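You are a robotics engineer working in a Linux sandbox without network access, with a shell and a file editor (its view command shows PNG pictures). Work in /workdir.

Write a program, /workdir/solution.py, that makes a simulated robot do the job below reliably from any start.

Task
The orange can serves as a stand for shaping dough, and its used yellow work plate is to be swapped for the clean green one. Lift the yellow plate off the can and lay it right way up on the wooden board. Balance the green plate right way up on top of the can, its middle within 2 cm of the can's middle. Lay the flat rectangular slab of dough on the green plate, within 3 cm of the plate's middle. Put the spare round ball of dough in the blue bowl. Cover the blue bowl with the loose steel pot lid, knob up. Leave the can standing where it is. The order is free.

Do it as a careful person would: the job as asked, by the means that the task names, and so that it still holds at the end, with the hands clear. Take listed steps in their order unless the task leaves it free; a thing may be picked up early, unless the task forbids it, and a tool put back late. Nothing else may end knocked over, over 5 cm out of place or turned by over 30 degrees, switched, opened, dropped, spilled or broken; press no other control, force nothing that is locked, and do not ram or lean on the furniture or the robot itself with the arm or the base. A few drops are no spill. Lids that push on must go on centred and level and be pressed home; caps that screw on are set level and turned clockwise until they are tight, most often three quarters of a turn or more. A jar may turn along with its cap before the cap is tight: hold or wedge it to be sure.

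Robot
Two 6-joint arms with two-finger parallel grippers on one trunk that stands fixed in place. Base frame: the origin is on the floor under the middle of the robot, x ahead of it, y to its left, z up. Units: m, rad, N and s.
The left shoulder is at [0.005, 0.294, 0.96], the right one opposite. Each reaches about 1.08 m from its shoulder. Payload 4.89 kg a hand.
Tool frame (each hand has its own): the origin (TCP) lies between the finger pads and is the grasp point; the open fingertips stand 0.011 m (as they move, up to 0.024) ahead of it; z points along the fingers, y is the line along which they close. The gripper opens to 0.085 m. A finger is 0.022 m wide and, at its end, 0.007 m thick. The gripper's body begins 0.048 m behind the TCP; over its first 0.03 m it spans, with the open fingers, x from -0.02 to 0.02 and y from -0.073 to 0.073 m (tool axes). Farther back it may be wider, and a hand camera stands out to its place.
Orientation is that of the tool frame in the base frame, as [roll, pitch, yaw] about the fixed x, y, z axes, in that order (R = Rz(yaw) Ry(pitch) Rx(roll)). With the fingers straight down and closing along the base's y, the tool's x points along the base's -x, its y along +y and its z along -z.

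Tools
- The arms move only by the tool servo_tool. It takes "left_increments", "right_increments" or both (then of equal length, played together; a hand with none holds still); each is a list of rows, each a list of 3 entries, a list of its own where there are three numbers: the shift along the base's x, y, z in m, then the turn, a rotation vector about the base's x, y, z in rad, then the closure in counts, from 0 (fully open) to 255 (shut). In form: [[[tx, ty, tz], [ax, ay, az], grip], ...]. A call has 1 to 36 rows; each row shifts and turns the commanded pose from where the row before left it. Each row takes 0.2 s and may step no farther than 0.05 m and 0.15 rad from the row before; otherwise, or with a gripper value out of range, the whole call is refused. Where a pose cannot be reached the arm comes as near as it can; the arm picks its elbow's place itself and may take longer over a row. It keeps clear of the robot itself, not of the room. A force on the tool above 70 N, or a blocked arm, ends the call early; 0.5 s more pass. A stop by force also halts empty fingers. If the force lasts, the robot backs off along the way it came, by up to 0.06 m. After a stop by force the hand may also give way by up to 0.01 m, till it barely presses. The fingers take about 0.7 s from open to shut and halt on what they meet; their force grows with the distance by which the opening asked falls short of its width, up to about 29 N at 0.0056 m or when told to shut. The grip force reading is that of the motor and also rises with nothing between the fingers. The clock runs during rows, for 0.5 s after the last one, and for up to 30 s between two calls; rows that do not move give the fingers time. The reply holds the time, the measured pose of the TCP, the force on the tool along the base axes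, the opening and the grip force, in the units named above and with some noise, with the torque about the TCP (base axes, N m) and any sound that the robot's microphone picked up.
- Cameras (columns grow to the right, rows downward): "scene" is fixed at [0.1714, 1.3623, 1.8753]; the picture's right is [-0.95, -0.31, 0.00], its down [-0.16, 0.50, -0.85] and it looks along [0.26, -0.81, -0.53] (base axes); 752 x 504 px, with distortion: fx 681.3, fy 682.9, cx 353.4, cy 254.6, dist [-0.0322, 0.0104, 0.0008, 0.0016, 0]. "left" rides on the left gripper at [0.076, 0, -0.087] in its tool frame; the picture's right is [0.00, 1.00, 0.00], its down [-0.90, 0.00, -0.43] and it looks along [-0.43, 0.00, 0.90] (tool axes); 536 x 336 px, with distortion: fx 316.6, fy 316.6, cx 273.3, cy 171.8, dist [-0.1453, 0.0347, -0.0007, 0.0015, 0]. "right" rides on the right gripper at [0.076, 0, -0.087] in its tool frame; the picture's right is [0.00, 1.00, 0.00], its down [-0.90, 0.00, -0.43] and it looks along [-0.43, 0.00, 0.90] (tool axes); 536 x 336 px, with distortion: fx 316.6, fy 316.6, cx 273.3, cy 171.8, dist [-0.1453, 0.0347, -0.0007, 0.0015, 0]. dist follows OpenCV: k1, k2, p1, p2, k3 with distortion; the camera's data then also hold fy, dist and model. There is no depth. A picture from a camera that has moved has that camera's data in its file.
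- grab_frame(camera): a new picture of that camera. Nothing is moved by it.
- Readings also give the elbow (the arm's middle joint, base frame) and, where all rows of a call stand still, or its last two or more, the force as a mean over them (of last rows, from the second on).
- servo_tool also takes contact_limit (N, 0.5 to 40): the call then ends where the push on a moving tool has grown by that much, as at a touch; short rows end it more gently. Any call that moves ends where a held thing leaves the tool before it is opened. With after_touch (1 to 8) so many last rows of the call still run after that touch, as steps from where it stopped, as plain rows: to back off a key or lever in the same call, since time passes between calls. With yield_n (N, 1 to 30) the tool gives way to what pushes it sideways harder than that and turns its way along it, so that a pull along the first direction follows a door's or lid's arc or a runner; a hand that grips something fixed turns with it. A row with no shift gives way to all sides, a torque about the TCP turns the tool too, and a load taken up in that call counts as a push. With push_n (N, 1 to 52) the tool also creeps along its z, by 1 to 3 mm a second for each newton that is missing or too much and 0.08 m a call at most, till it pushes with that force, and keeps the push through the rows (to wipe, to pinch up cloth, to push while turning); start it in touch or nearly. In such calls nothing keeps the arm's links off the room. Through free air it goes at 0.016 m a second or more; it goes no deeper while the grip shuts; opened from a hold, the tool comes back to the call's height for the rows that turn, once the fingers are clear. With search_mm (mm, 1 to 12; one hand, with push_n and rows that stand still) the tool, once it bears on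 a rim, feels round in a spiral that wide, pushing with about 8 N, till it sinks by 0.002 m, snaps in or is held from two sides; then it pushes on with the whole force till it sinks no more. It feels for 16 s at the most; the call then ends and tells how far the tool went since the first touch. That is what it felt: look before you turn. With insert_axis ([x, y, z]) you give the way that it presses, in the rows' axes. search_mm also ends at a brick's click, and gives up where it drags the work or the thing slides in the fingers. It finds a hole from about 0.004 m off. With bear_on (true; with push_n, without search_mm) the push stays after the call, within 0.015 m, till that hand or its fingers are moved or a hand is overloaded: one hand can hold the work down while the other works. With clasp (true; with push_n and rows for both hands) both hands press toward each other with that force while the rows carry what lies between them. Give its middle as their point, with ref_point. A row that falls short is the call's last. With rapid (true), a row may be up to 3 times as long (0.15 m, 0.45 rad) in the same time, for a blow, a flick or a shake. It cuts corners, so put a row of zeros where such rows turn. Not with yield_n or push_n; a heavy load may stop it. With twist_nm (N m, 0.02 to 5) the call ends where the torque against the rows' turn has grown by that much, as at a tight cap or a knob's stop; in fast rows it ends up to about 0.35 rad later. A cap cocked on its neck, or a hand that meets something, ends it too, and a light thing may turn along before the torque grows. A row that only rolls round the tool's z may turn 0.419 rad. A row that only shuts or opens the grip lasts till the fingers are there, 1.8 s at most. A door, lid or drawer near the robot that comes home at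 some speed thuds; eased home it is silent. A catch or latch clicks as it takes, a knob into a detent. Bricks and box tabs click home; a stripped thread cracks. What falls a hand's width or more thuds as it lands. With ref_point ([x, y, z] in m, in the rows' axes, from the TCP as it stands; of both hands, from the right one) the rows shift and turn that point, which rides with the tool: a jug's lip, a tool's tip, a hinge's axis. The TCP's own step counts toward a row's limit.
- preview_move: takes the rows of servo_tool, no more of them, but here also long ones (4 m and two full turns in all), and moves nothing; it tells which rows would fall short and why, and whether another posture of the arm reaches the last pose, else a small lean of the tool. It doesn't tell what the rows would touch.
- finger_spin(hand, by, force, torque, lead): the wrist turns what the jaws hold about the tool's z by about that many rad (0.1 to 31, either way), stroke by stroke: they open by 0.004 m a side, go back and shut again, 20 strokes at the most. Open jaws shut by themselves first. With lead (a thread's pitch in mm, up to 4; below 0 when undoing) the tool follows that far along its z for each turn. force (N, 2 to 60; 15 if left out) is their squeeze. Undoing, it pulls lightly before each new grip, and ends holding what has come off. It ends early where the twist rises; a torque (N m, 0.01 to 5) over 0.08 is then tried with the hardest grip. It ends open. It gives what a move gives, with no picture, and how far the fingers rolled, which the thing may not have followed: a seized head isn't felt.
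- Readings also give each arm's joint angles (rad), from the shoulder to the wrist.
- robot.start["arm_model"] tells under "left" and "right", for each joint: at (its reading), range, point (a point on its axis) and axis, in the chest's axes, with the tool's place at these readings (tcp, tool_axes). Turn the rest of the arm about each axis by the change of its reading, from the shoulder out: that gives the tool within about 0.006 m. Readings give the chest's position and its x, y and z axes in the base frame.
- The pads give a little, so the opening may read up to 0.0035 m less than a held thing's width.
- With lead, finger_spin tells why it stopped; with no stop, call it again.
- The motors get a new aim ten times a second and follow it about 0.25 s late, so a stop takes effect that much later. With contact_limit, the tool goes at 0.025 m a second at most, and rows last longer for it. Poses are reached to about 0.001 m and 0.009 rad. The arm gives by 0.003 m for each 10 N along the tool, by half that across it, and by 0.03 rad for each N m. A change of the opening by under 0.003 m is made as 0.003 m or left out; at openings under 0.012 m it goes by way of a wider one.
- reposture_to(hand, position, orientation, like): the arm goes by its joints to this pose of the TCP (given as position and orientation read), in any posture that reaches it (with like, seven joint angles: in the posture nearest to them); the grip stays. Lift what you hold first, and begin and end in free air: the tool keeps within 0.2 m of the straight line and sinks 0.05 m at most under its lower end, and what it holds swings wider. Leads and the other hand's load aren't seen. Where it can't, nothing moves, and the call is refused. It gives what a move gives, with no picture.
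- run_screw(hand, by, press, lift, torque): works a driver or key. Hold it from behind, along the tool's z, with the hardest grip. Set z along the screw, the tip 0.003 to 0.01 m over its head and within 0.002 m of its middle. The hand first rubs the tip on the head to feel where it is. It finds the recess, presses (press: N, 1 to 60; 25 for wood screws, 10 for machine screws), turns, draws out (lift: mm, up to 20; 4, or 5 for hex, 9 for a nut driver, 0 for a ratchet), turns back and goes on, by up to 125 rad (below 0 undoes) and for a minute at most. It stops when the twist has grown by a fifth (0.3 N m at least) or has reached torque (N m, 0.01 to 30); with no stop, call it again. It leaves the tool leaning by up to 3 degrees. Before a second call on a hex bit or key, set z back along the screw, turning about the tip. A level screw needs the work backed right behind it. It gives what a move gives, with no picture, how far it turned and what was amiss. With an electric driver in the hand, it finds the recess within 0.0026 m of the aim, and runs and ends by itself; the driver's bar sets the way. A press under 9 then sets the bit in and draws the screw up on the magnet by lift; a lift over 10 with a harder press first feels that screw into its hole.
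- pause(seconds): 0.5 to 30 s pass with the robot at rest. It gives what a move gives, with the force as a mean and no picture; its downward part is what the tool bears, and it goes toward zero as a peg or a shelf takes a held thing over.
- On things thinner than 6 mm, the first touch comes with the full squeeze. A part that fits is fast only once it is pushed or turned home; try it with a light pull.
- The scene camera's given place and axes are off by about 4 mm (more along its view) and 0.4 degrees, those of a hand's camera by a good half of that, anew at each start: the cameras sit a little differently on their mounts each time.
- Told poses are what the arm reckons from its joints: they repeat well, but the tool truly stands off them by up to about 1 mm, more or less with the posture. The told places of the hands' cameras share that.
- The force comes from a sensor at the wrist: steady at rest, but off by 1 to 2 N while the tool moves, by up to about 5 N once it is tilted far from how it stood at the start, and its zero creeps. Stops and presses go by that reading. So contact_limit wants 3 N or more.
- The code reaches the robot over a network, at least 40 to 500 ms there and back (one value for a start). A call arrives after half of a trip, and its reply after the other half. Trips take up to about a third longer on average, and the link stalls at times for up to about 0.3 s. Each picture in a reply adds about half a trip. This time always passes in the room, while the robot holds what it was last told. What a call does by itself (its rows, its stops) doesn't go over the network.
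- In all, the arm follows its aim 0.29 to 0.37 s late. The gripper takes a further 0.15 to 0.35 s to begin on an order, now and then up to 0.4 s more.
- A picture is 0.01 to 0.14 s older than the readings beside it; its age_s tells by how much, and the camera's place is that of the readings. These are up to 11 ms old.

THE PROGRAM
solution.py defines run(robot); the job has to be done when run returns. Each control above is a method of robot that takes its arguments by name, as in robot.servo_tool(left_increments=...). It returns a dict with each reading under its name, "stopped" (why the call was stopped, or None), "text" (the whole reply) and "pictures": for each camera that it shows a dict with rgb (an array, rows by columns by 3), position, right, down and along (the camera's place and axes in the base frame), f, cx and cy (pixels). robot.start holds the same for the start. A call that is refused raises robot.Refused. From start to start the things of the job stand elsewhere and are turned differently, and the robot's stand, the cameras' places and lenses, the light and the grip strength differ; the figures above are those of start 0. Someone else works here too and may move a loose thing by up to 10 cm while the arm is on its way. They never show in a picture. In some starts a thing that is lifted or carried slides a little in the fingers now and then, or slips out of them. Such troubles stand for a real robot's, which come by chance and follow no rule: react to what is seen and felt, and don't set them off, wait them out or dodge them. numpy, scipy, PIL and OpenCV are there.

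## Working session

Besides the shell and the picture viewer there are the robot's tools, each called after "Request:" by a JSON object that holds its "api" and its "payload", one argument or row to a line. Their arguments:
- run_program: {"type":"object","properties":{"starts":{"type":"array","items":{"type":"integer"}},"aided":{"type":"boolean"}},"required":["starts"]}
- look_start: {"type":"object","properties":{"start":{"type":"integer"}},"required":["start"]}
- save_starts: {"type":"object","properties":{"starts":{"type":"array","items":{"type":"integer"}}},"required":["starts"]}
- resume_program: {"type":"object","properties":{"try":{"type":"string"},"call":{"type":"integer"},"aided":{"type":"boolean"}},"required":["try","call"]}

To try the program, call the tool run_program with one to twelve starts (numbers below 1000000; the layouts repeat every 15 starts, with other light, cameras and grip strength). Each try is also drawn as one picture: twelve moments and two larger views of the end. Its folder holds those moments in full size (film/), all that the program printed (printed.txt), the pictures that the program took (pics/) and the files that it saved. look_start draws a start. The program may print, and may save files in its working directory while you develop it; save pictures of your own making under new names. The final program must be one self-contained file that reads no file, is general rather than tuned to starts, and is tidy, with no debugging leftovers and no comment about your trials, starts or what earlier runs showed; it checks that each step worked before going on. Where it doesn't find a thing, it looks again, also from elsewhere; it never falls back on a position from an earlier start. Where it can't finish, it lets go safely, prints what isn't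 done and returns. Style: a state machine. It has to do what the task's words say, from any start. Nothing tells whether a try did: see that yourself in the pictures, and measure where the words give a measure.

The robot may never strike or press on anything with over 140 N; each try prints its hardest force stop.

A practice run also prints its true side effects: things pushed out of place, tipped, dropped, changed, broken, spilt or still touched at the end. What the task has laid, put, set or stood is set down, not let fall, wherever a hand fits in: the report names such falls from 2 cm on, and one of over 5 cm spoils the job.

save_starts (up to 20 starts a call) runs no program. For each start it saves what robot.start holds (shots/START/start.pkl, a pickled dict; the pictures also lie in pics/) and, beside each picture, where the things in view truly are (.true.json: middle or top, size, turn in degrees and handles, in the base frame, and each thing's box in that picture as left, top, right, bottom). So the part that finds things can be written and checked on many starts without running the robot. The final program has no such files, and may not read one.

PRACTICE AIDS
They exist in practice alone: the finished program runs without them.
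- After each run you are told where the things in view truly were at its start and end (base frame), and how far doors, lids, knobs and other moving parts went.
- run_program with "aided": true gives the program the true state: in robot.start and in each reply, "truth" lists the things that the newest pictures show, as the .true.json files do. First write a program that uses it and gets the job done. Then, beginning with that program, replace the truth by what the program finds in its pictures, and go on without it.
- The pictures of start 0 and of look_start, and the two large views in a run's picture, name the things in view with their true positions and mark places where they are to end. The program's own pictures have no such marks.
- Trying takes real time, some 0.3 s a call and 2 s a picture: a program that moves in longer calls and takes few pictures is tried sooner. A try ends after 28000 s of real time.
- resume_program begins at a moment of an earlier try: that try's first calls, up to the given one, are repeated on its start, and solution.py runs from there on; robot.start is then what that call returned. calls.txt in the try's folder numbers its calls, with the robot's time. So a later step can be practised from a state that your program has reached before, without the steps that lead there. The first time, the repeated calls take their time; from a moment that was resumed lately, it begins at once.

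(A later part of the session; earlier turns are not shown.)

```bash
cd /workdir && ls -la . dev view | head -100 && wc -l dev/*.py && cat dev/a_head.py dev/b_kin.py
```

```text
.:
total 116
drwxr-xr-x  8 agent agent  4096 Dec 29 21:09 .
drwxr-xr-x 22 root  root   4096 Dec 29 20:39 ..
drwxr-xr-x  2 agent agent  4096 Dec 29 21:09 dev
-rw-r--r--  1 agent agent  2399 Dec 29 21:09 fake.py
-rw-r--r--  1 agent agent  1336 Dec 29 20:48 geo.py
-rw-r--r--  1 agent agent   693 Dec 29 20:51 mont.py
drwxr-xr-x  2 agent agent  4096 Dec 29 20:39 pics
drwxr-xr-x  4 agent agent  4096 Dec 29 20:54 runs
drwxr-xr-x 22 agent agent  4096 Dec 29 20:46 shots
-rw-r--r--  1 agent agent 47111 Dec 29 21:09 solution.py
drwxr-xr-x  3 agent agent  4096 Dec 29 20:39 start0
-rw-r--r--  1 agent agent  1515 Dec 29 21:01 tmp1.py
-rw-r--r--  1 agent agent  1191 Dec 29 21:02 tmp2.py
-rw-r--r--  1 agent agent  1155 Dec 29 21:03 tmp3.py
-rw-r--r--  1 agent agent  2483 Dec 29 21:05 tmp4.py
-rw-r--r--  1 agent agent  1599 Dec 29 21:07 tmp5.py
-rw-r--r--  1 agent agent   661 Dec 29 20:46 truth.py
drwxr-xr-x  2 agent agent  4096 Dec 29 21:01 view

dev:
total 76
drwxr-xr-x 2 agent agent  4096 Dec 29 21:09 .
drwxr-xr-x 8 agent agent  4096 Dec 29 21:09 ..
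-rw-r--r-- 1 agent agent  2652 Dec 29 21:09 a_head.py
-rw-r--r-- 1 agent agent 12716 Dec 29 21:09 b_kin.py
-rw-r--r-- 1 agent agent  2337 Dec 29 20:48 base.py
-rw-r--r-- 1 agent agent 12128 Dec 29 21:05 c_plan.py
-rw-r--r-- 1 agent agent  2125 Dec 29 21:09 d_truth.py
-rw-r--r-- 1 agent agent  3089 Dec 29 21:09 e_rig.py
-rw-r--r-- 1 agent agent  1605 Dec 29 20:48 ex1.py
-rw-r--r-- 1 agent agent  3249 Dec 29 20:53 ex2.py
-rw-r--r-- 1 agent agent 14401 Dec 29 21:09 f_task.py

view:
total 21832
drwxr-xr-x 2 agent agent    4096 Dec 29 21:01 .
drwxr-xr-x 8 agent agent    4096 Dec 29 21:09 ..
-rw-r--r-- 1 agent agent 3365723 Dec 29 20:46 h.png
-rw-r--r-- 1 agent agent 4041936 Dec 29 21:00 m.png
-rw-r--r-- 1 agent agent 1825402 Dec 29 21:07 o.png
-rw-r--r-- 1 agent agent  891077 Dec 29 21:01 o2.png
-rw-r--r-- 1 agent agent 2403109 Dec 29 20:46 sc0.png
-rw-r--r-- 1 agent agent 2390207 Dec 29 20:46 sc1.png
-rw-r--r-- 1 agent agent 2523535 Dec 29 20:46 sc2.png
-rw-r--r-- 1 agent agent 2389586 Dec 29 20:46 sc3.png
-rw-r--r-- 1 agent agent 2501357 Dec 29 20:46 sc4.png
   95 dev/a_head.py
  246 dev/b_kin.py
   45 dev/base.py
  259 dev/c_plan.py
   33 dev/d_truth.py
   67 dev/e_rig.py
   26 dev/ex1.py
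   51 dev/ex2.py
  306 dev/f_task.py
 1128 total
"""Swap the plate on the can, lay the slab on it, put the ball in the bowl and cover it.

A state machine looks, picks the next unfinished step, plans it against a model of the
room, carries it out with guarded moves and checks the outcome in new pictures.
"""
from dataclasses import dataclass, replace
from itertools import product

import cv2
import numpy as np
from scipy.ndimage import minimum_filter1d
from scipy.optimize import least_squares
from scipy.spatial.transform import Rotation, Slerp

UP = np.array([0.0, 0.0, 1.0])
HANDS = ("left", "right")

# Sizes of the things (m).
PLATE_R, PLATE_H, PLATE_FOOT_R = 0.090, 0.023, 0.043
CAN_R, CAN_H = 0.045, 0.115
BOWL_R, BOWL_H, BOWL_FOOT_R = 0.069, 0.061, 0.035
LID_R, LID_H, KNOB_R, KNOB_H = 0.089, 0.045, 0.017, 0.011
BOARD = np.array([0.26, 0.18, 0.016])
SLAB = np.array([0.08, 0.05, 0.018])
BALL_R, BALL_H = 0.025, 0.035
PLATES = ("yellow", "green")

# The gripper and its camera, in the tool frame.
FULL_OPEN = 0.0853
CAMERA_AT = np.array([0.076, 0.0, -0.087])
CAMERA_AXES = np.array([[0.0, 1.0, 0.0], [-0.9035, 0.0, -0.4286], [-0.4286, 0.0, 0.9035]])


def unit(v):
    v = np.asarray(v, float)
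    return v / np.maximum(np.linalg.norm(v, axis=-1, keepdims=True), 1e-12)


def dot(a, b):
    return np.sum(a * b, axis=-1)


def turn(rotvec):
    return Rotation.from_rotvec(rotvec).as_matrix()


def heading(angle):
    """Horizontal unit vector(s) at an angle from the base's x."""
    angle = np.asarray(angle, float)
    return np.stack([np.cos(angle), np.sin(angle), np.zeros_like(angle)], -1)


def tool_frame(closing, pointing):
    """Tool orientation(s) with the fingers along `pointing`, closing along `closing`."""
    z = unit(pointing)
    y = unit(closing - dot(closing, z)[..., None] * z)
    return np.stack([np.cross(y, z), y, z], -1)


def righting(axis):
    """The smallest rotation that brings an axis upright."""
    swing = np.cross(axis, UP)
    return turn(unit(swing) * np.arctan2(np.linalg.norm(swing), axis[2]))


def flat_distance(a, b):
    return float(np.hypot(a[0] - b[0], a[1] - b[1]))


@dataclass
class Thing:
    """A thing's pose: the middle of its underside and its own axes."""
    name: str
    p: np.ndarray
    R: np.ndarray

    def at(self, height):
        return self.p + height * self.R[:, 2]

    @property
    def tilt(self):
        return float(np.arccos(np.clip(self.R[2, 2], -1, 1)))

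    @property
    def yaw(self):
        return float(np.arctan2(self.R[1, 0], self.R[0, 0]))


@dataclass
class Room:
    """The counter's height, the x of its front edge and the y of the side wall."""
    top: float
    front: float
    wall: float


# ---------------------------------------------------------------- arms and clearance

def fingertip(width):
    """How far the fingertips stand ahead of the TCP at an opening."""
    return np.sqrt(0.0575 ** 2 - (width / 2 - 0.0055) ** 2) - 0.0331


def hand_spheres(width):
    """Spheres (x, y, z, r) that cover the fingers and then the rest of the hand."""
    half, tip = width / 2, fingertip(width)
    swing = np.arccos((half - 0.0055) / 0.0575) - np.radians(50)
    knuckle = np.array([0.0306 + 0.0317 * np.cos(swing - 0.12), -0.083 + 0.0317 * np.sin(swing - 0.12)])
    joint = np.array([half + 0.0257, tip - 0.0505])
    pads = [(x, s * (half + 0.0035), tip - back, 0.0035) for s in (1, -1)
            for x in (-0.008, 0.0, 0.008) for back in (0.003, 0.012, 0.022)]
    links = [(half + 0.009, tip - 0.035, 0.007), (half + 0.014, tip - 0.045, 0.009),
             (*joint, 0.008), (*(joint + knuckle) / 2, 0.008), (*knuckle, 0.010)]
    body = [(x, s * y, z, r) for s in (1, -1) for x in (-0.011, 0.011) for y, z, r in links]
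    body += [(0, y, -0.068, 0.021) for y in (-0.022, 0, 0.022)]
    body += [(0, 0, z, 0.042) for z in (-0.11, -0.14, -0.17, -0.205, -0.242, -0.27)]
    body += [(-0.043, y, z, 0.019) for y in (-0.012, 0.012) for z in (-0.09, -0.11)]
    body += [(0.083, y, -0.102, 0.022) for y in (-0.012, 0.012)] + [(0.055, 0, -0.115, 0.012)]
    return np.array(pads), np.array(body)


class Arm:
    """Closed-form kinematics of one arm in its elbow-up posture, for batches of poses."""

    def __init__(self, hand, model, chest):
        point, axis = np.array(model["point"]), np.array(model["axis"])
        self.hand = hand
        self.side = 1 if hand == "left" else -1
        self.base = point[0] + chest
        self.limits = np.delete(np.array(model["range"]), 2, axis=0)
        across = unit(axis[1])

        def in_plane(v):
            return float(np.linalg.norm(v - (v @ across) * across))

        self.upper = in_plane(point[3] - point[1])
        self.fore = in_plane(point[4] - point[3])
        self.offset = abs((point[5] - point[0]) @ across)
        self.wrist = float((point[6] - point[5]) @ unit(axis[5]) * self.side)
        self.tool = float((model["tcp"] - point[5]) @ np.array(model["tool_axes"][2]))

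    def joints(self, p, R):
        """Joint angles for TCP poses, and how much reach (m) each has to spare."""
        x, z = R[..., 0], R[..., 2]
        d = p - self.tool * z - self.base
        span = np.maximum(np.hypot(d[..., 0], d[..., 1]), self.offset + 1e-6)
        azimuth = np.arctan2(d[..., 1], d[..., 0]) + self.side * np.arcsin(self.offset / span)
        out, across = heading(azimuth), heading(azimuth + np.pi / 2)
        pitch = np.arctan2(-z[..., 2], dot(z, out))
        link = np.sin(pitch)[..., None] * out + np.cos(pitch)[..., None] * UP
        d = d - self.wrist * link
        ahead, high = dot(d, out), d[..., 2]
        reach = np.hypot(ahead, high)
        elbow = np.arccos(np.clip((reach ** 2 - self.upper ** 2 - self.fore ** 2)
                                  / (2 * self.upper * self.fore), -1, 1))
        shoulder = np.arctan2(ahead, high) - np.arctan2(self.fore * np.sin(elbow),
                                                        self.upper + self.fore * np.cos(elbow))
        q = np.stack([-self.side * azimuth, shoulder, elbow, shoulder + elbow - pitch + np.pi / 2,
                      np.arccos(np.clip(-self.side * dot(z, across), -1, 1)),
                      np.arctan2(self.side * dot(z, np.cross(link, x)), -dot(link, x))], -1)
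        return q, self.upper + self.fore - reach

    def chain(self, q):
        """Elbow and wrist in the arm's plane, the wrist's link, and the plane's inward normal."""
        azimuth = -self.side * q[..., 0]
        out = heading(azimuth)

        def leaning(angle):
            return np.sin(angle)[..., None] * out + np.cos(angle)[..., None] * UP

        elbow = self.base + self.upper * leaning(q[..., 1])
        wrist = elbow + self.fore * leaning(q[..., 1] + q[..., 2])
        link = leaning(q[..., 1] + q[..., 2] - q[..., 3] + np.pi / 2)
        return elbow, wrist, link, -self.side * heading(azimuth + np.pi / 2)

    def pose(self, q):
        _, wrist, link, inward = self.chain(q)
        bend, roll = q[..., 4:5], q[..., 5:6]
        z = np.sin(bend) * self.side * np.cross(link, inward) + np.cos(bend) * inward
        x = -np.cos(roll) * link + self.side * np.sin(roll) * np.cross(z, link)
        p = wrist + self.offset * inward + self.wrist * link + self.tool * z
        return p, np.stack([x, np.cross(z, x), z], -1)

    def hull(self, p, R, width):
        """Spheres (x, y, z, r) that cover the whole arm and hand at one pose."""
        centres, radii = self.spheres(self.joints(p, R)[0])
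        hand = hand_spheres(width)[1]
        return np.vstack([np.column_stack([centres, radii]), np.column_stack([p + hand[:, :3] @ R.T, hand[:, 3]])])

    def spheres(self, q):
        """Centres and radii of spheres on the upper arm (first five), forearm and wrist."""
        elbow, wrist, link, inward = self.chain(q)
        bend = wrist + self.offset * inward
        parts = [(self.base + t * (elbow - self.base) + 0.138 * inward, 0.062) for t in np.linspace(0, 1, 5)]
        parts += [(elbow + t * inward, 0.06) for t in (0.02, 0.08)]
        parts += [(elbow + t * (wrist - elbow) + 0.007 * inward, 0.042) for t in np.linspace(0.12, 1, 10)]
        parts += [(wrist + t * inward, 0.043) for t in (-0.015, 0.05, 0.09)]
        parts += [(bend + t * link, 0.043) for t in (-0.02, 0.015, 0.055)]
        return np.stack([c for c, _ in parts], -2), np.array([r for _, r in parts])

    def ease(self, q, spare):
        """Above zero where a posture is clear of stretch, joint limits and a straight wrist."""
        to_limit = np.minimum(q - self.limits[:, 0], self.limits[:, 1] - q).min(-1) - 0.07
        return np.minimum.reduce([3 * (spare - 0.005), 0.3 * to_limit, 0.2 * (np.sin(q[..., 4]) - 0.35)])


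def box_distance(points, low, high):
    d = np.maximum(np.asarray(low) - points, points - np.asarray(high))
    return np.linalg.norm(np.maximum(d, 0), axis=-1) + np.minimum(d.max(-1), 0)


def segment_distance(points, a, b):
    offset, span = points - np.asarray(a), np.subtract(b, a)
    along = np.clip(offset @ span / (span @ span), 0, 1)
    return np.linalg.norm(offset - along[..., None] * span, axis=-1)


PROFILES = {  # polylines (radius, height) of turned shapes, and half their wall
    "plate": ([(0, 0.003), (PLATE_FOOT_R, 0.003), (PLATE_R - 0.002, PLATE_H - 0.002)], 0.0025),
    "bowl": ([(0, 0.003), (BOWL_FOOT_R, 0.003), (0.05, 0.014), (0.059, 0.031), (BOWL_R - 0.002, BOWL_H - 0.003)], 0.003),
    "lid": ([(LID_R - 0.002, 0.002), (0, 0.021), (0, 0.04), (KNOB_R - 0.004, 0.04)], 0.004),
}


def thing_distance(thing, points):
    local = (points - thing.p) @ thing.R
    if thing.name in ("board", "slab"):
        size = BOARD if thing.name == "board" else SLAB
        return box_distance(local, size * [-0.5, -0.5, 0], size * [0.5, 0.5, 1])
    section = np.stack([np.hypot(local[..., 0], local[..., 1]), local[..., 2]], -1)
    if thing.name == "can":
        return box_distance(section, (-CAN_R, 0), (CAN_R, CAN_H))
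    if thing.name == "ball":
        core = BALL_R + 0.003 - BALL_H / 2
        return box_distance(section, (-core, BALL_H / 2), (core, BALL_H / 2)) - BALL_H / 2
    line, wall = PROFILES["plate" if thing.name in PLATES else thing.name]
    return np.minimum.reduce([segment_distance(section, a, b) for a, b in zip(line, line[1:])]) - wall


def thing_spheres(name):
    """Spheres that cover a carried thing, in its own frame."""
    def ring(radius, height, r, n):
        return [(*(radius * heading(a)[:2]), height, r) for a in np.arange(n) * 2 * np.pi / n]

    if name in PLATES:
        return np.array(ring(PLATE_R - 0.004, PLATE_H - 0.004, 0.004, 28) + ring(0.064, 0.012, 0.004, 16)
                        + ring(PLATE_FOOT_R - 0.004, 0.004, 0.004, 10))
    if name == "lid":
        return np.array(ring(LID_R - 0.004, 0.004, 0.004, 28) + ring(0.05, 0.012, 0.004, 12))
    if name == "slab":
        return np.array([(x, y, 0.009, 0.009) for x in np.linspace(-0.032, 0.032, 5) for y in (-0.017, 0.017)])
    return np.array(ring(BALL_R - BALL_H / 2, BALL_H / 2, BALL_H / 2, 4))


# Fixed furniture and clutter as boxes (low, high), measured from the corner in which the
# counter's front edge meets the side wall.
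FAR = 3.0
COUNTER = ((0, -FAR, -FAR), (FAR, FAR, 0))
FITTINGS = (
    ((-0.045, -FAR, -FAR), (0.01, FAR, -0.05)),     # cupboard handles
    ((-0.005, -FAR, -FAR), (FAR, 0, FAR)),          # side wall and oven tower
    ((0.02, -FAR, -FAR), (FAR, 0.022, 0.05)),       # upstand
    ((-0.085, -FAR, -0.1), (0, -0.03, 0.33)),       # oven handle and what hangs on it
    ((0.095, -FAR, 0.24), (0.44, 0.05, 0.55)),      # strainers
    ((0.45, 0.18, 0.13), (FAR, 0.80, 0.42)),        # utensils at the back
    ((0.58, -FAR, -FAR), (FAR, FAR, FAR)),          # back wall
    ((0.10, 0.79, -FAR), (FAR, FAR, 0.012)),        # hob
    ((0.10, 0.825, -FAR), (FAR, FAR, 0.05)),        # pan supports
    ((0.33, 0.80, -FAR), (FAR, FAR, 0.32)),         # kettles
    ((0.10, -FAR, 0.66), (FAR, FAR, FAR)),          # wall cupboards and hood
)
CLUTTER = (  # capsules (one end, other end, radius)
    ((0.512, 0.413, 0), (0.512, 0.413, 0.12), 0.084),       # jar
    ((0.495, 0.251, 0), (0.495, 0.251, 0.15), 0.056),       # pot of wooden spoons
    ((0.478, 0.665, 0), (0.478, 0.665, 0.13), 0.062),       # caddy
    ((0.48, 0.255, 0.13), (0.385, 0.272, 0.27), 0.04),      # utensils that lean forward
    ((0.49, 0.28, 0.15), (0.462, 0.378, 0.295), 0.056),
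    ((0.45, 0.64, 0.14), (0.402, 0.575, 0.243), 0.056),
    ((0.45, 0.69, 0.14), (0.382, 0.696, 0.222), 0.05),
)
TRUNK = (((-0.3, -0.7, 0), (0.19, 0.7, 0.80)), ((-0.3, -0.1, 0), (0.03, 0.1, 1.8)))


class Space:
    """What one arm has to keep clear of: the room, the things and the other arm."""

    def __init__(self, arm, room, things, other):
        self.arm, self.room, self.things, self.other = arm, room, list(things), other
        self.corner = np.array([room.front, room.wall, room.top])

    def without(self, *names):
        return Space(self.arm, self.room, [t for t in self.things if t.name not in names], self.other)

    def distance(self, points, counter=True):
        """Distance from points to the nearest fitting or thing."""
        local = points - self.corner
        d = np.full(points.shape[:-1], 1.0)
        for low, high in FITTINGS + ((COUNTER,) if counter else ()):
            d = np.minimum(d, box_distance(local, low, high))
        for a, b, radius in CLUTTER:
            d = np.minimum(d, segment_distance(local, a, b) - radius)
        for thing in self.things:
            d = np.minimum(d, thing_distance(thing, points))
        return d

    def robot_distance(self, points):
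        d = np.minimum(*(box_distance(points, low, high) for low, high in TRUNK))
        centres, radii = self.other[:, :3], self.other[:, 3]
        squared = dot(points, points)[..., None] - 2 * points @ centres.T + dot(centres, centres)
        return np.minimum(d, (np.sqrt(np.maximum(squared, 0)) - radii).min(-1) - 0.02)

    def clearance(self, p, R, width, load=None, touch=(), tips_down=False):
        """The least gap (m) at each pose; below zero where it collides or is out of reach.

        `load` holds spheres of a carried thing in the tool frame. The finger pads and the
        load may touch the things named in `touch`, and with `tips_down` the counter.
        """
        q, spare = self.arm.joints(p, R)
        gap = self.arm.ease(q, spare)
        live = gap > 0
        p, R, q = p[live], R[live], q[live]

        def placed(spheres):
            return p[:, None] + spheres[:, :3] @ R.transpose(0, 2, 1)

        pads, body = hand_spheres(width)
        if load is not None:
            pads = np.vstack([pads, load])
        links, radii = self.arm.spheres(q)
        at_pads, at_body = placed(pads), placed(body)
        moving = np.concatenate([links[:, 7:], at_body, at_pads[:, ::4]], 1)
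        moving_r = np.concatenate([radii[7:], body[:, 3], pads[::4, 3]])
        far_end = np.linalg.norm(moving[:, 10:, None] - links[:, None, :3], axis=-1)
        gaps = [self.without(*touch).distance(at_pads, not tips_down) - pads[:, 3],
                self.distance(at_body) - body[:, 3],
                self.distance(links) - radii - 0.008,
                self.robot_distance(moving) - moving_r,
                far_end.min(-1) - moving_r[10:] - radii[0] - 0.015]
        gap[live] = np.minimum.reduce([gap[live]] + [g.min(-1) for g in gaps])
        return gap
```

```bash
cd /workdir && cat dev/c_plan.py dev/d_truth.py dev/e_rig.py
```

```text
# ---------------------------------------------------------------- grasps, placements, routes

RIM_SLOPE = np.radians(22.5)    # the tool's pitch at which a pinched plate hangs level
RIM_MID = PLATE_H - 0.0012      # height of the middle of the rim's edge
STANDOFF = 0.05                 # length of the guarded approach
GOOD_GAP = 0.012                # more clearance than this earns nothing
LEAST_GAP = 0.0015


@dataclass
class Poses:
    """A batch of candidate tool poses with their cost (in metres of clearance)."""
    p: np.ndarray
    R: np.ndarray
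    cost: np.ndarray
    style: np.ndarray   # candidates of one style hold the thing in the same way
    width: np.ndarray   # opening with which the fingers come or go

    def __getitem__(self, index):
        return Poses(*(field[index] for field in (self.p, self.R, self.cost, self.style, self.width)))


def grid(*axes):
    """All combinations of the axes, and an index that ignores the first of them."""
    mesh = [m.ravel() for m in np.meshgrid(*axes, indexing="ij")]
    return *mesh, np.arange(len(mesh[0])) % (len(mesh[0]) // len(axes[0]))


def rim_grasps(plate):
    """Pinches of a plate's rim, along its slope or, near the counter, more steeply."""
    around, steeper, flip, depth, style = grid(np.radians(np.arange(0, 360, 5)), np.radians([0, 5, 10, 15]),
                                               [1, -1], [0.024, 0.021, 0.018])
    inward, normal = heading(around) @ plate.R.T, plate.R[:, 2]
    pitch = (RIM_SLOPE + steeper)[:, None]
    pointing = np.cos(pitch) * inward - np.sin(pitch) * normal
    above = np.sin(pitch) * inward + np.cos(pitch) * normal
    width = np.where(steeper > 0.1, 0.018, 0.026)
    p = (plate.at(RIM_MID) - PLATE_R * inward + (depth - fingertip(0.005))[:, None] * pointing
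         + np.where(steeper > 0.1, 0.0045, 0.0005)[:, None] * above)
    cost = 0.04 * steeper + 1.0 * (0.024 - depth)
    return Poses(p, tool_frame(flip[:, None] * above, pointing), cost, style, width)


def leaning_frames(normal, closing, lean, roll):
    """Tool frames that point down the normal, leant about the closing line and rolled along it."""
    lean, roll = lean[:, None], roll[:, None]
    pointing = -np.cos(lean) * normal + np.sin(lean) * np.cross(closing, normal)
    return tool_frame(closing, np.cos(roll) * pointing + np.sin(roll) * closing)


LEANS = np.radians(np.arange(-60, 61, 7.5))


def slab_grasps(slab):
    """Pinches across the slab's width or, where there is no room for that, its length."""
    half_turn, lengthwise, lean, roll, shift, spare, style = grid(
        [0, np.pi], [0, 1], LEANS, np.radians([-8, -4, 0, 4, 8]), [-1, -0.5, 0, 0.5, 1], [0.011, 0.02])
    closing = heading(half_turn + np.pi / 2 * (1 - lengthwise)) @ slab.R.T
    normal = slab.R[:, 2]
    R = leaning_frames(normal, closing, lean, roll)
    size = np.where(lengthwise, SLAB[0], SLAB[1])
    width = np.minimum(size + spare, FULL_OPEN)
    shift = shift * np.where(lengthwise, 0.008, 0.022)
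    height = 0.003 + 0.011 * np.abs(np.sin(lean)) + (size / 2 + 0.008) * np.abs(np.sin(roll))
    contact = slab.p + shift[:, None] * np.cross(closing, normal) + (height + 0.005 * np.cos(lean))[:, None] * normal
    p = contact - (fingertip(size) - 0.005)[:, None] * R[..., 2]
    cost = (0.012 * lengthwise + 0.004 * lean ** 2 + 0.04 * np.abs(roll) + 0.2 * np.abs(shift)
            + 0.15 * (0.02 - spare))
    return Poses(p, R, cost, style, width)[(lengthwise == 0) | ((roll == 0) & (spare > 0.015))]


def ball_grasps(ball):
    around, lean, roll, style = grid(np.radians(np.arange(0, 360, 10)), LEANS, np.radians([-8, 0, 8]))
    R = leaning_frames(UP, heading(around), lean, roll)
    depth = 0.011 - 0.02 * np.abs(np.sin(roll))
    p = ball.at(BALL_H / 2) - (fingertip(2 * BALL_R) - depth)[:, None] * R[..., 2]
    return Poses(p, R, 0.004 * lean ** 2 + 0.04 * np.abs(roll), style, np.full(len(p), 0.072))


def knob_grasps(lid):
    around, lean, style = grid(np.radians(np.arange(0, 360, 10)), LEANS[2:-2])
    R = leaning_frames(lid.R[:, 2], heading(around) @ lid.R.T, lean, 0 * lean)
    p = lid.at(LID_H - KNOB_H / 2) - (fingertip(2 * KNOB_R) - 0.009) * R[..., 2]
    return Poses(p, R, 0.006 * lean ** 2, style, np.full(len(p), 0.055))


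def grasps(thing):
    makers = {"slab": slab_grasps, "ball": ball_grasps, "lid": knob_grasps}
    return makers.get(thing.name, rim_grasps)(thing)


def relative(thing, p, R):
    """A thing's pose in the frame of a tool at (p, R)."""
    return Thing(thing.name, (thing.p - p) @ R, R.T @ thing.R)


def absolute(held, p, R):
    return Thing(held.name, p + R @ held.p, R @ held.R)


def expected_hold(thing, p, R):
    """The pose that a thing takes in the tool once the pads have squared it up."""
    held = relative(thing, p, R)
    normal = held.R[:, 2]
    if thing.name in PLATES:
        flip = np.sign(normal[1])
        square = np.array([0, flip * np.cos(RIM_SLOPE), -np.sin(RIM_SLOPE)])
        pivot = held.at(RIM_MID) + PLATE_R * unit(normal[2] * normal - UP)
    else:
        square = unit(normal * [1, 0, 1])
        pivot = held.at(SLAB[2] / 2)
    swing = turn(np.cross(normal, square))
    return Thing(thing.name, pivot * [1, 0, 1] + swing @ (held.p - pivot), swing @ held.R)


def load_spheres(held):
    spheres = thing_spheres(held.name)
    spheres[:, :3] = held.p + spheres[:, :3] @ held.R.T
    return spheres


def held_width(held):
    if held.name == "slab":
        return float(SLAB[np.argmax(np.abs(held.R[1]))])
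    return {"ball": 2 * BALL_R - 0.003, "lid": 2 * KNOB_R}.get(held.name, 0.005)


def placements(held, spots):
    """Tool poses that set the held thing on one of the spots, given as rows (x, y, z, cost)."""
    spots = np.asarray(spots, float)
    around = np.radians(np.arange(0, 360, 7.5))
    if held.name == "ball":
        around, spot, lean, roll, _ = grid(around[::2], range(len(spots)), LEANS[2:-2], np.radians([-24, -12, 0, 12, 24]))
        R = leaning_frames(UP, heading(around), lean, roll)
        p = spots[spot, :3] + (BALL_H / 2 + 0.01 * np.abs(np.sin(roll)))[:, None] * UP - R @ held.at(BALL_H / 2)
        cost, width = 0.002 * lean ** 2 + 0.01 * np.abs(roll), held_width(held) + 0.009
    else:
        dips = np.radians([0, 3, 6, 10]) if held.name in PLATES else [0.0]
        around, spot, dip, _ = grid(around, range(len(spots)), dips)
        level = righting(held.R[:, 2])
        hinge = unit(np.cross(UP, level[:, 2]))
        R = turn(around[:, None] * UP) @ turn(dip[:, None] * hinge) @ level
        p = spots[spot, :3] + (PLATE_FOOT_R * np.sin(dip))[:, None] * UP - R @ held.p
        cost = 0.06 * dip
        width = min(held_width(held) + (0.008 if held.name in PLATES else 0.014), FULL_OPEN)
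    return Poses(p, R, cost + spots[spot, 3], spot, np.full(len(p), width))


def merit(gap, cost):
    return np.where(gap > LEAST_GAP, np.minimum(gap, GOOD_GAP) + 0.02 * np.minimum(gap, 0.05) - cost, -np.inf)


def way_out(name, p, R):
    """Where the tool waits before it takes a thing, and where it goes after letting go."""
    back = -R[..., 2]
    return p + STANDOFF * (unit(back - 0.05 * UP) if name in PLATES else back)


def rate_grasps(space, thing, options):
    score = np.full(len(options.p), -np.inf)
    for width in np.unique(options.width):
        index = np.flatnonzero(options.width == width)
        p, R = options.p[index], options.R[index]
        gap = space.clearance(p, R, width, touch=(thing.name,), tips_down=thing.name not in PLATES)
        for part in (0.5, 1.0):
            live = gap > LEAST_GAP
            waiting = p + part * (way_out(thing.name, p, R) - p)
            gap[live] = np.minimum(gap[live], space.clearance(waiting[live], R[live], width, touch=(thing.name,)))
        if thing.name in PLATES:
            live = gap > LEAST_GAP
            shut = space.clearance(p[live], R[live], 0.005, touch=(thing.name,))
            gap[live] = np.minimum(gap[live], shut + 0.003)
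        score[index] = merit(gap, options.cost[index])
    return score


def rate_placements(space, held, options, support):
    p, R, width = options.p, options.R, float(options.width[0])
    space, load = space.without(held.name), load_spheres(held)
    gap = space.clearance(p, R, width, load, touch=(support,), tips_down=True)
    for at, carried in ((way_out(held.name, p, R), None), (p + 0.03 * UP, load)):
        live = gap > LEAST_GAP
        gap[live] = np.minimum(gap[live], space.clearance(at[live], R[live], width, carried, touch=(support,)))
    return merit(gap, options.cost)


def glide(a, b, long_way=False):
    """Poses on the straight line from a to b; `long_way` yaws round the other side."""
    swing = b[1] @ a[1].T
    yaw = np.arctan2(swing[1, 0] - swing[0, 1], swing[0, 0] + swing[1, 1])
    rest = Rotation.from_matrix(turn(-yaw * UP) @ swing).as_rotvec()
    yaw -= long_way * np.sign(yaw) * 2 * np.pi
    steps = max(np.linalg.norm(b[0] - a[0]) / 0.006, (abs(yaw) + np.linalg.norm(rest)) / 0.03)
    t = np.linspace(0, 1, int(steps) + 2)[:, None]
    return a[0] + t * (b[0] - a[0]), turn(t * yaw * UP) @ turn(t * rest) @ a[1]


def sweep(arm, a, b):
    """Poses from a to b with every joint turning evenly."""
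    qa, qb = arm.joints(*a)[0], arm.joints(*b)[0]
    steps = np.max(np.abs(qb - qa) / [0.008, 0.008, 0.012, 0.02, 0.02, 0.03])
    return arm.pose(np.linspace(qa, qb, int(steps) + 2))


class Router:
    """Finds a clear way for one arm between two tool poses."""

    def __init__(self, space, width, held=None, touch=()):
        self.space, self.width, self.touch = space, width, touch
        self.load = None if held is None else load_spheres(held)

    def gaps(self, p, R):
        return self.space.clearance(p, R, self.width, self.load, self.touch, tips_down=bool(self.touch))

    def crossings(self, a, b):
        if self.load is None:
            yield sweep(self.space.arm, a, b)
        yield glide(a, b)
        if self.load is not None:
            yield glide(a, b, long_way=True)

    def is_clear(self, p, R, ends):
        """Whether a stretch is smooth in the joints and keeps its distance, less so near the ends."""
        q = self.space.arm.joints(p, R)[0]
        if len(q) > 1 and np.abs(np.diff(q, axis=0)).max() > 0.2:
            return False
        for every in (8, 2):
            need = np.minimum.reduce([np.full(len(p[::every]), 0.016)] + [
                gap - 0.001 + 0.2 * np.maximum(np.linalg.norm(p[::every] - at, axis=1) - 0.04, 0) for at, gap in ends])
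            if np.any(self.gaps(p[::every], R[::every]) < need):
                return False
        return True

    def exits(self, pose, ends):
        """Clear straight ways out of a pose, as (length, pose at their end)."""
        p, R = pose
        home = unit((self.space.arm.base - p) * [1, 1, 0])
        sides = [home, np.array([-1.0, 0, 0]), np.array([0, 1.0, 0]), np.array([0, -1.0, 0]), -R[:, 2]]
        shifts = [0 * UP] + [h * UP for h in (0.03, 0.06, 0.09, 0.12, 0.16, 0.22)]
        shifts += [d * side + h * UP for side in sides for d, h in ((0.05, 0.02), (0.06, 0.1), (0.1, 0.05), (0.12, 0.16))]
        return [(np.linalg.norm(s) + 0.3 * np.hypot(s[0], s[1]), (p + s, R)) for s in shifts
                if self.is_clear(*glide(pose, (p + s, R)), ends)]

    def find(self, a, b, tries=120):
        """Dense poses from a to b, or None."""
        ends = [(pose[0], float(self.gaps(pose[0][None], pose[1][None])[0])) for pose in (a, b)]
        for p, R in self.crossings(a, b):
            if self.is_clear(p, R, ends):
                return p, R
        pairs = sorted(product(self.exits(a, ends), self.exits(b, ends)),
                       key=lambda pair: pair[0][0] + pair[1][0] + np.linalg.norm(pair[0][1][0] - pair[1][1][0]))
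        for (_, u), (_, v) in pairs[:tries // 2] + pairs[tries // 2::max(2 * len(pairs) // tries, 1)]:
            for middle in self.crossings(u, v):
                if self.is_clear(*middle, ends):
                    parts = glide(a, u), middle, glide(v, b)
                    return np.concatenate([s[0] for s in parts]), np.concatenate([s[1] for s in parts])
        return None


import pickle, time
def log(*a): print(*a)
NAMES={'fruit plate':'yellow','bread plate':'green','peach can':'can','soup bowl':'bowl','pot lid':'lid','wooden board':'board','dough slab':'slab','dough ball':'ball'}
HEIGHT={'yellow':PLATE_H,'green':PLATE_H,'can':CAN_H,'bowl':BOWL_H,'lid':LID_H,'board':BOARD[2],'slab':SLAB[2],'ball':BALL_H}
class Eyes:
    def __init__(self,rig):
        self.rig=rig; self.things={}; self.n=0; self.raw={}
        self.take(rig.reading,None)
        c=self.things['can'].p; self.room=Room(0.9,c[0]-0.182,c[1]-0.428)
        for cam,pic in rig.reading['pictures'].items(): self.save(cam,pic,None)
    def save(self,cam,pic,held):
        self.n+=1
        pic=dict(pic); pic['rgb']=cv2.imencode('.png',np.ascontiguousarray(pic['rgb']))[1]
        pickle.dump(dict(cam=cam,pic=pic,truth=dict(self.raw),reading={k:v for k,v in self.rig.reading.items() if k not in('pictures','truth','text')},held=held and (held[0],held[1].name,held[1].p,held[1].R),room=(self.room.front,self.room.wall)),open('shot_%03d.pkl'%self.n,'wb'))
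    def take(self,r,held):
        for t in r['truth']:
            n=NAMES.get(t['name'])
            if not n: continue
            self.raw[n]=dict(t,at=self.n+1)
            new=Thing(n,np.array(t['centre'])-HEIGHT[n]/2*UP,turn(np.radians(t['yaw'])*UP))
            if n in('can','bowl','board'): new.p[2]=t['foot_top_z'][0]
            if held and held[1].name==n:
                e=absolute(held[1],*self.rig.pose(held[0]))
                log('    held',n,'true-expected',(np.array(t['centre'])-e.at(HEIGHT[n]/2)).round(4),'tilt',t['tilt'],'exp %.0f'%np.degrees(e.tilt),'w',self.rig.width(held[0]),'ff',self.rig.squeeze(held[0]))
                continue
            if n in self.things and np.linalg.norm(new.p-self.things[n].p)>0.0025:
                log('    MOVED',n,self.things[n].p.round(3),'->',new.p.round(3),'yaw',t['yaw'],'tilt',t['tilt'])
            self.things[n]=new
    def look(self,*cams,held=None):
        for cam in cams:
            r=self.rig.robot.grab_frame(camera=cam)
            self.take(r,held); self.save(cam,r['pictures'][cam],held)

# ---------------------------------------------------------------- the robot

class Setback(Exception):
    """A step did not go as planned."""


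class Rig:
    """The robot's controls in terms of poses, with its latest readings."""

    def __init__(self, robot):
        self.robot = robot
        self.reading = dict(robot.start)
        chest = np.array(self.reading["chest position"])
        self.arms = {hand: Arm(hand, self.reading["arm_model"][hand], chest) for hand in HANDS}
        self.asked = {hand: self.width(hand) for hand in HANDS}

    def pose(self, hand):
        return (np.array(self.reading[f"{hand}_position"]),
                Rotation.from_euler("xyz", self.reading[f"{hand}_orientation"]).as_matrix())

    def width(self, hand):
        return self.reading[f"{hand}_grip_width"]

    def squeeze(self, hand):
        return self.reading[f"{hand}_finger_force"]

    def hull(self, hand):
        return self.arms[hand].hull(*self.pose(hand), self.width(hand))

    def play(self, hand, points, frames, **guards):
        """Moves through poses, one row each. Returns why it stopped early, or None."""
        closure = int(np.clip(round(255 * (1 - self.asked[hand] / FULL_OPEN)), 0, 255))
        p, R = self.pose(hand)
        shifts = np.diff(np.vstack([p, points]), axis=0)
        frames = np.concatenate([R[None], frames])
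        turns = Rotation.from_matrix(frames[1:] @ frames[:-1].transpose(0, 2, 1)).as_rotvec()
        rows = [[shift.tolist(), spin.tolist(), closure] for shift, spin in zip(shifts, turns)]
        for first in range(0, len(rows), 36):
            reply = self.robot.servo_tool(**{f"{hand}_increments": rows[first:first + 36]}, **guards)
            self.reading.update(reply)
            if reply["stopped"]:
                return reply["stopped"]
        return None

    def follow(self, hand, path, pace, **guards):
        """Follows dense poses at `pace` metres a row (one value or one for each pose)."""
        p, R = path
        spin = Rotation.from_matrix(R[1:] @ R[:-1].transpose(0, 2, 1)).magnitude()
        length = np.maximum(np.linalg.norm(np.diff(p, axis=0), axis=1), 0.3 * spin) + 1e-9
        gone = np.cumsum(length)
        pace = np.broadcast_to(pace, len(p))[1:]
        pace = np.minimum(pace, 0.008 + 0.5 * np.minimum(gone - length, gone[-1] - gone))
        clock = np.concatenate([[0], np.cumsum(length / pace)])
        ticks = np.linspace(0, clock[-1], int(np.ceil(clock[-1])) + 1)[1:]
        points = np.column_stack([np.interp(ticks, clock, p[:, k]) for k in range(3)])
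        return self.play(hand, points, Slerp(clock, Rotation.from_matrix(R))(ticks).as_matrix(), **guards)

    def straight(self, hand, p, R, pace, **guards):
        return self.follow(hand, glide(self.pose(hand), (p, R)), pace, **guards)

    def open_to(self, hand, width, shift=0 * UP):
        """Sets the opening, shifting the tool meanwhile, and waits for the fingers."""
        self.asked[hand] = width
        p, R = self.pose(hand)
        return self.play(hand, np.tile(p + shift, (4, 1)), np.tile(R, (4, 1, 1)))
```

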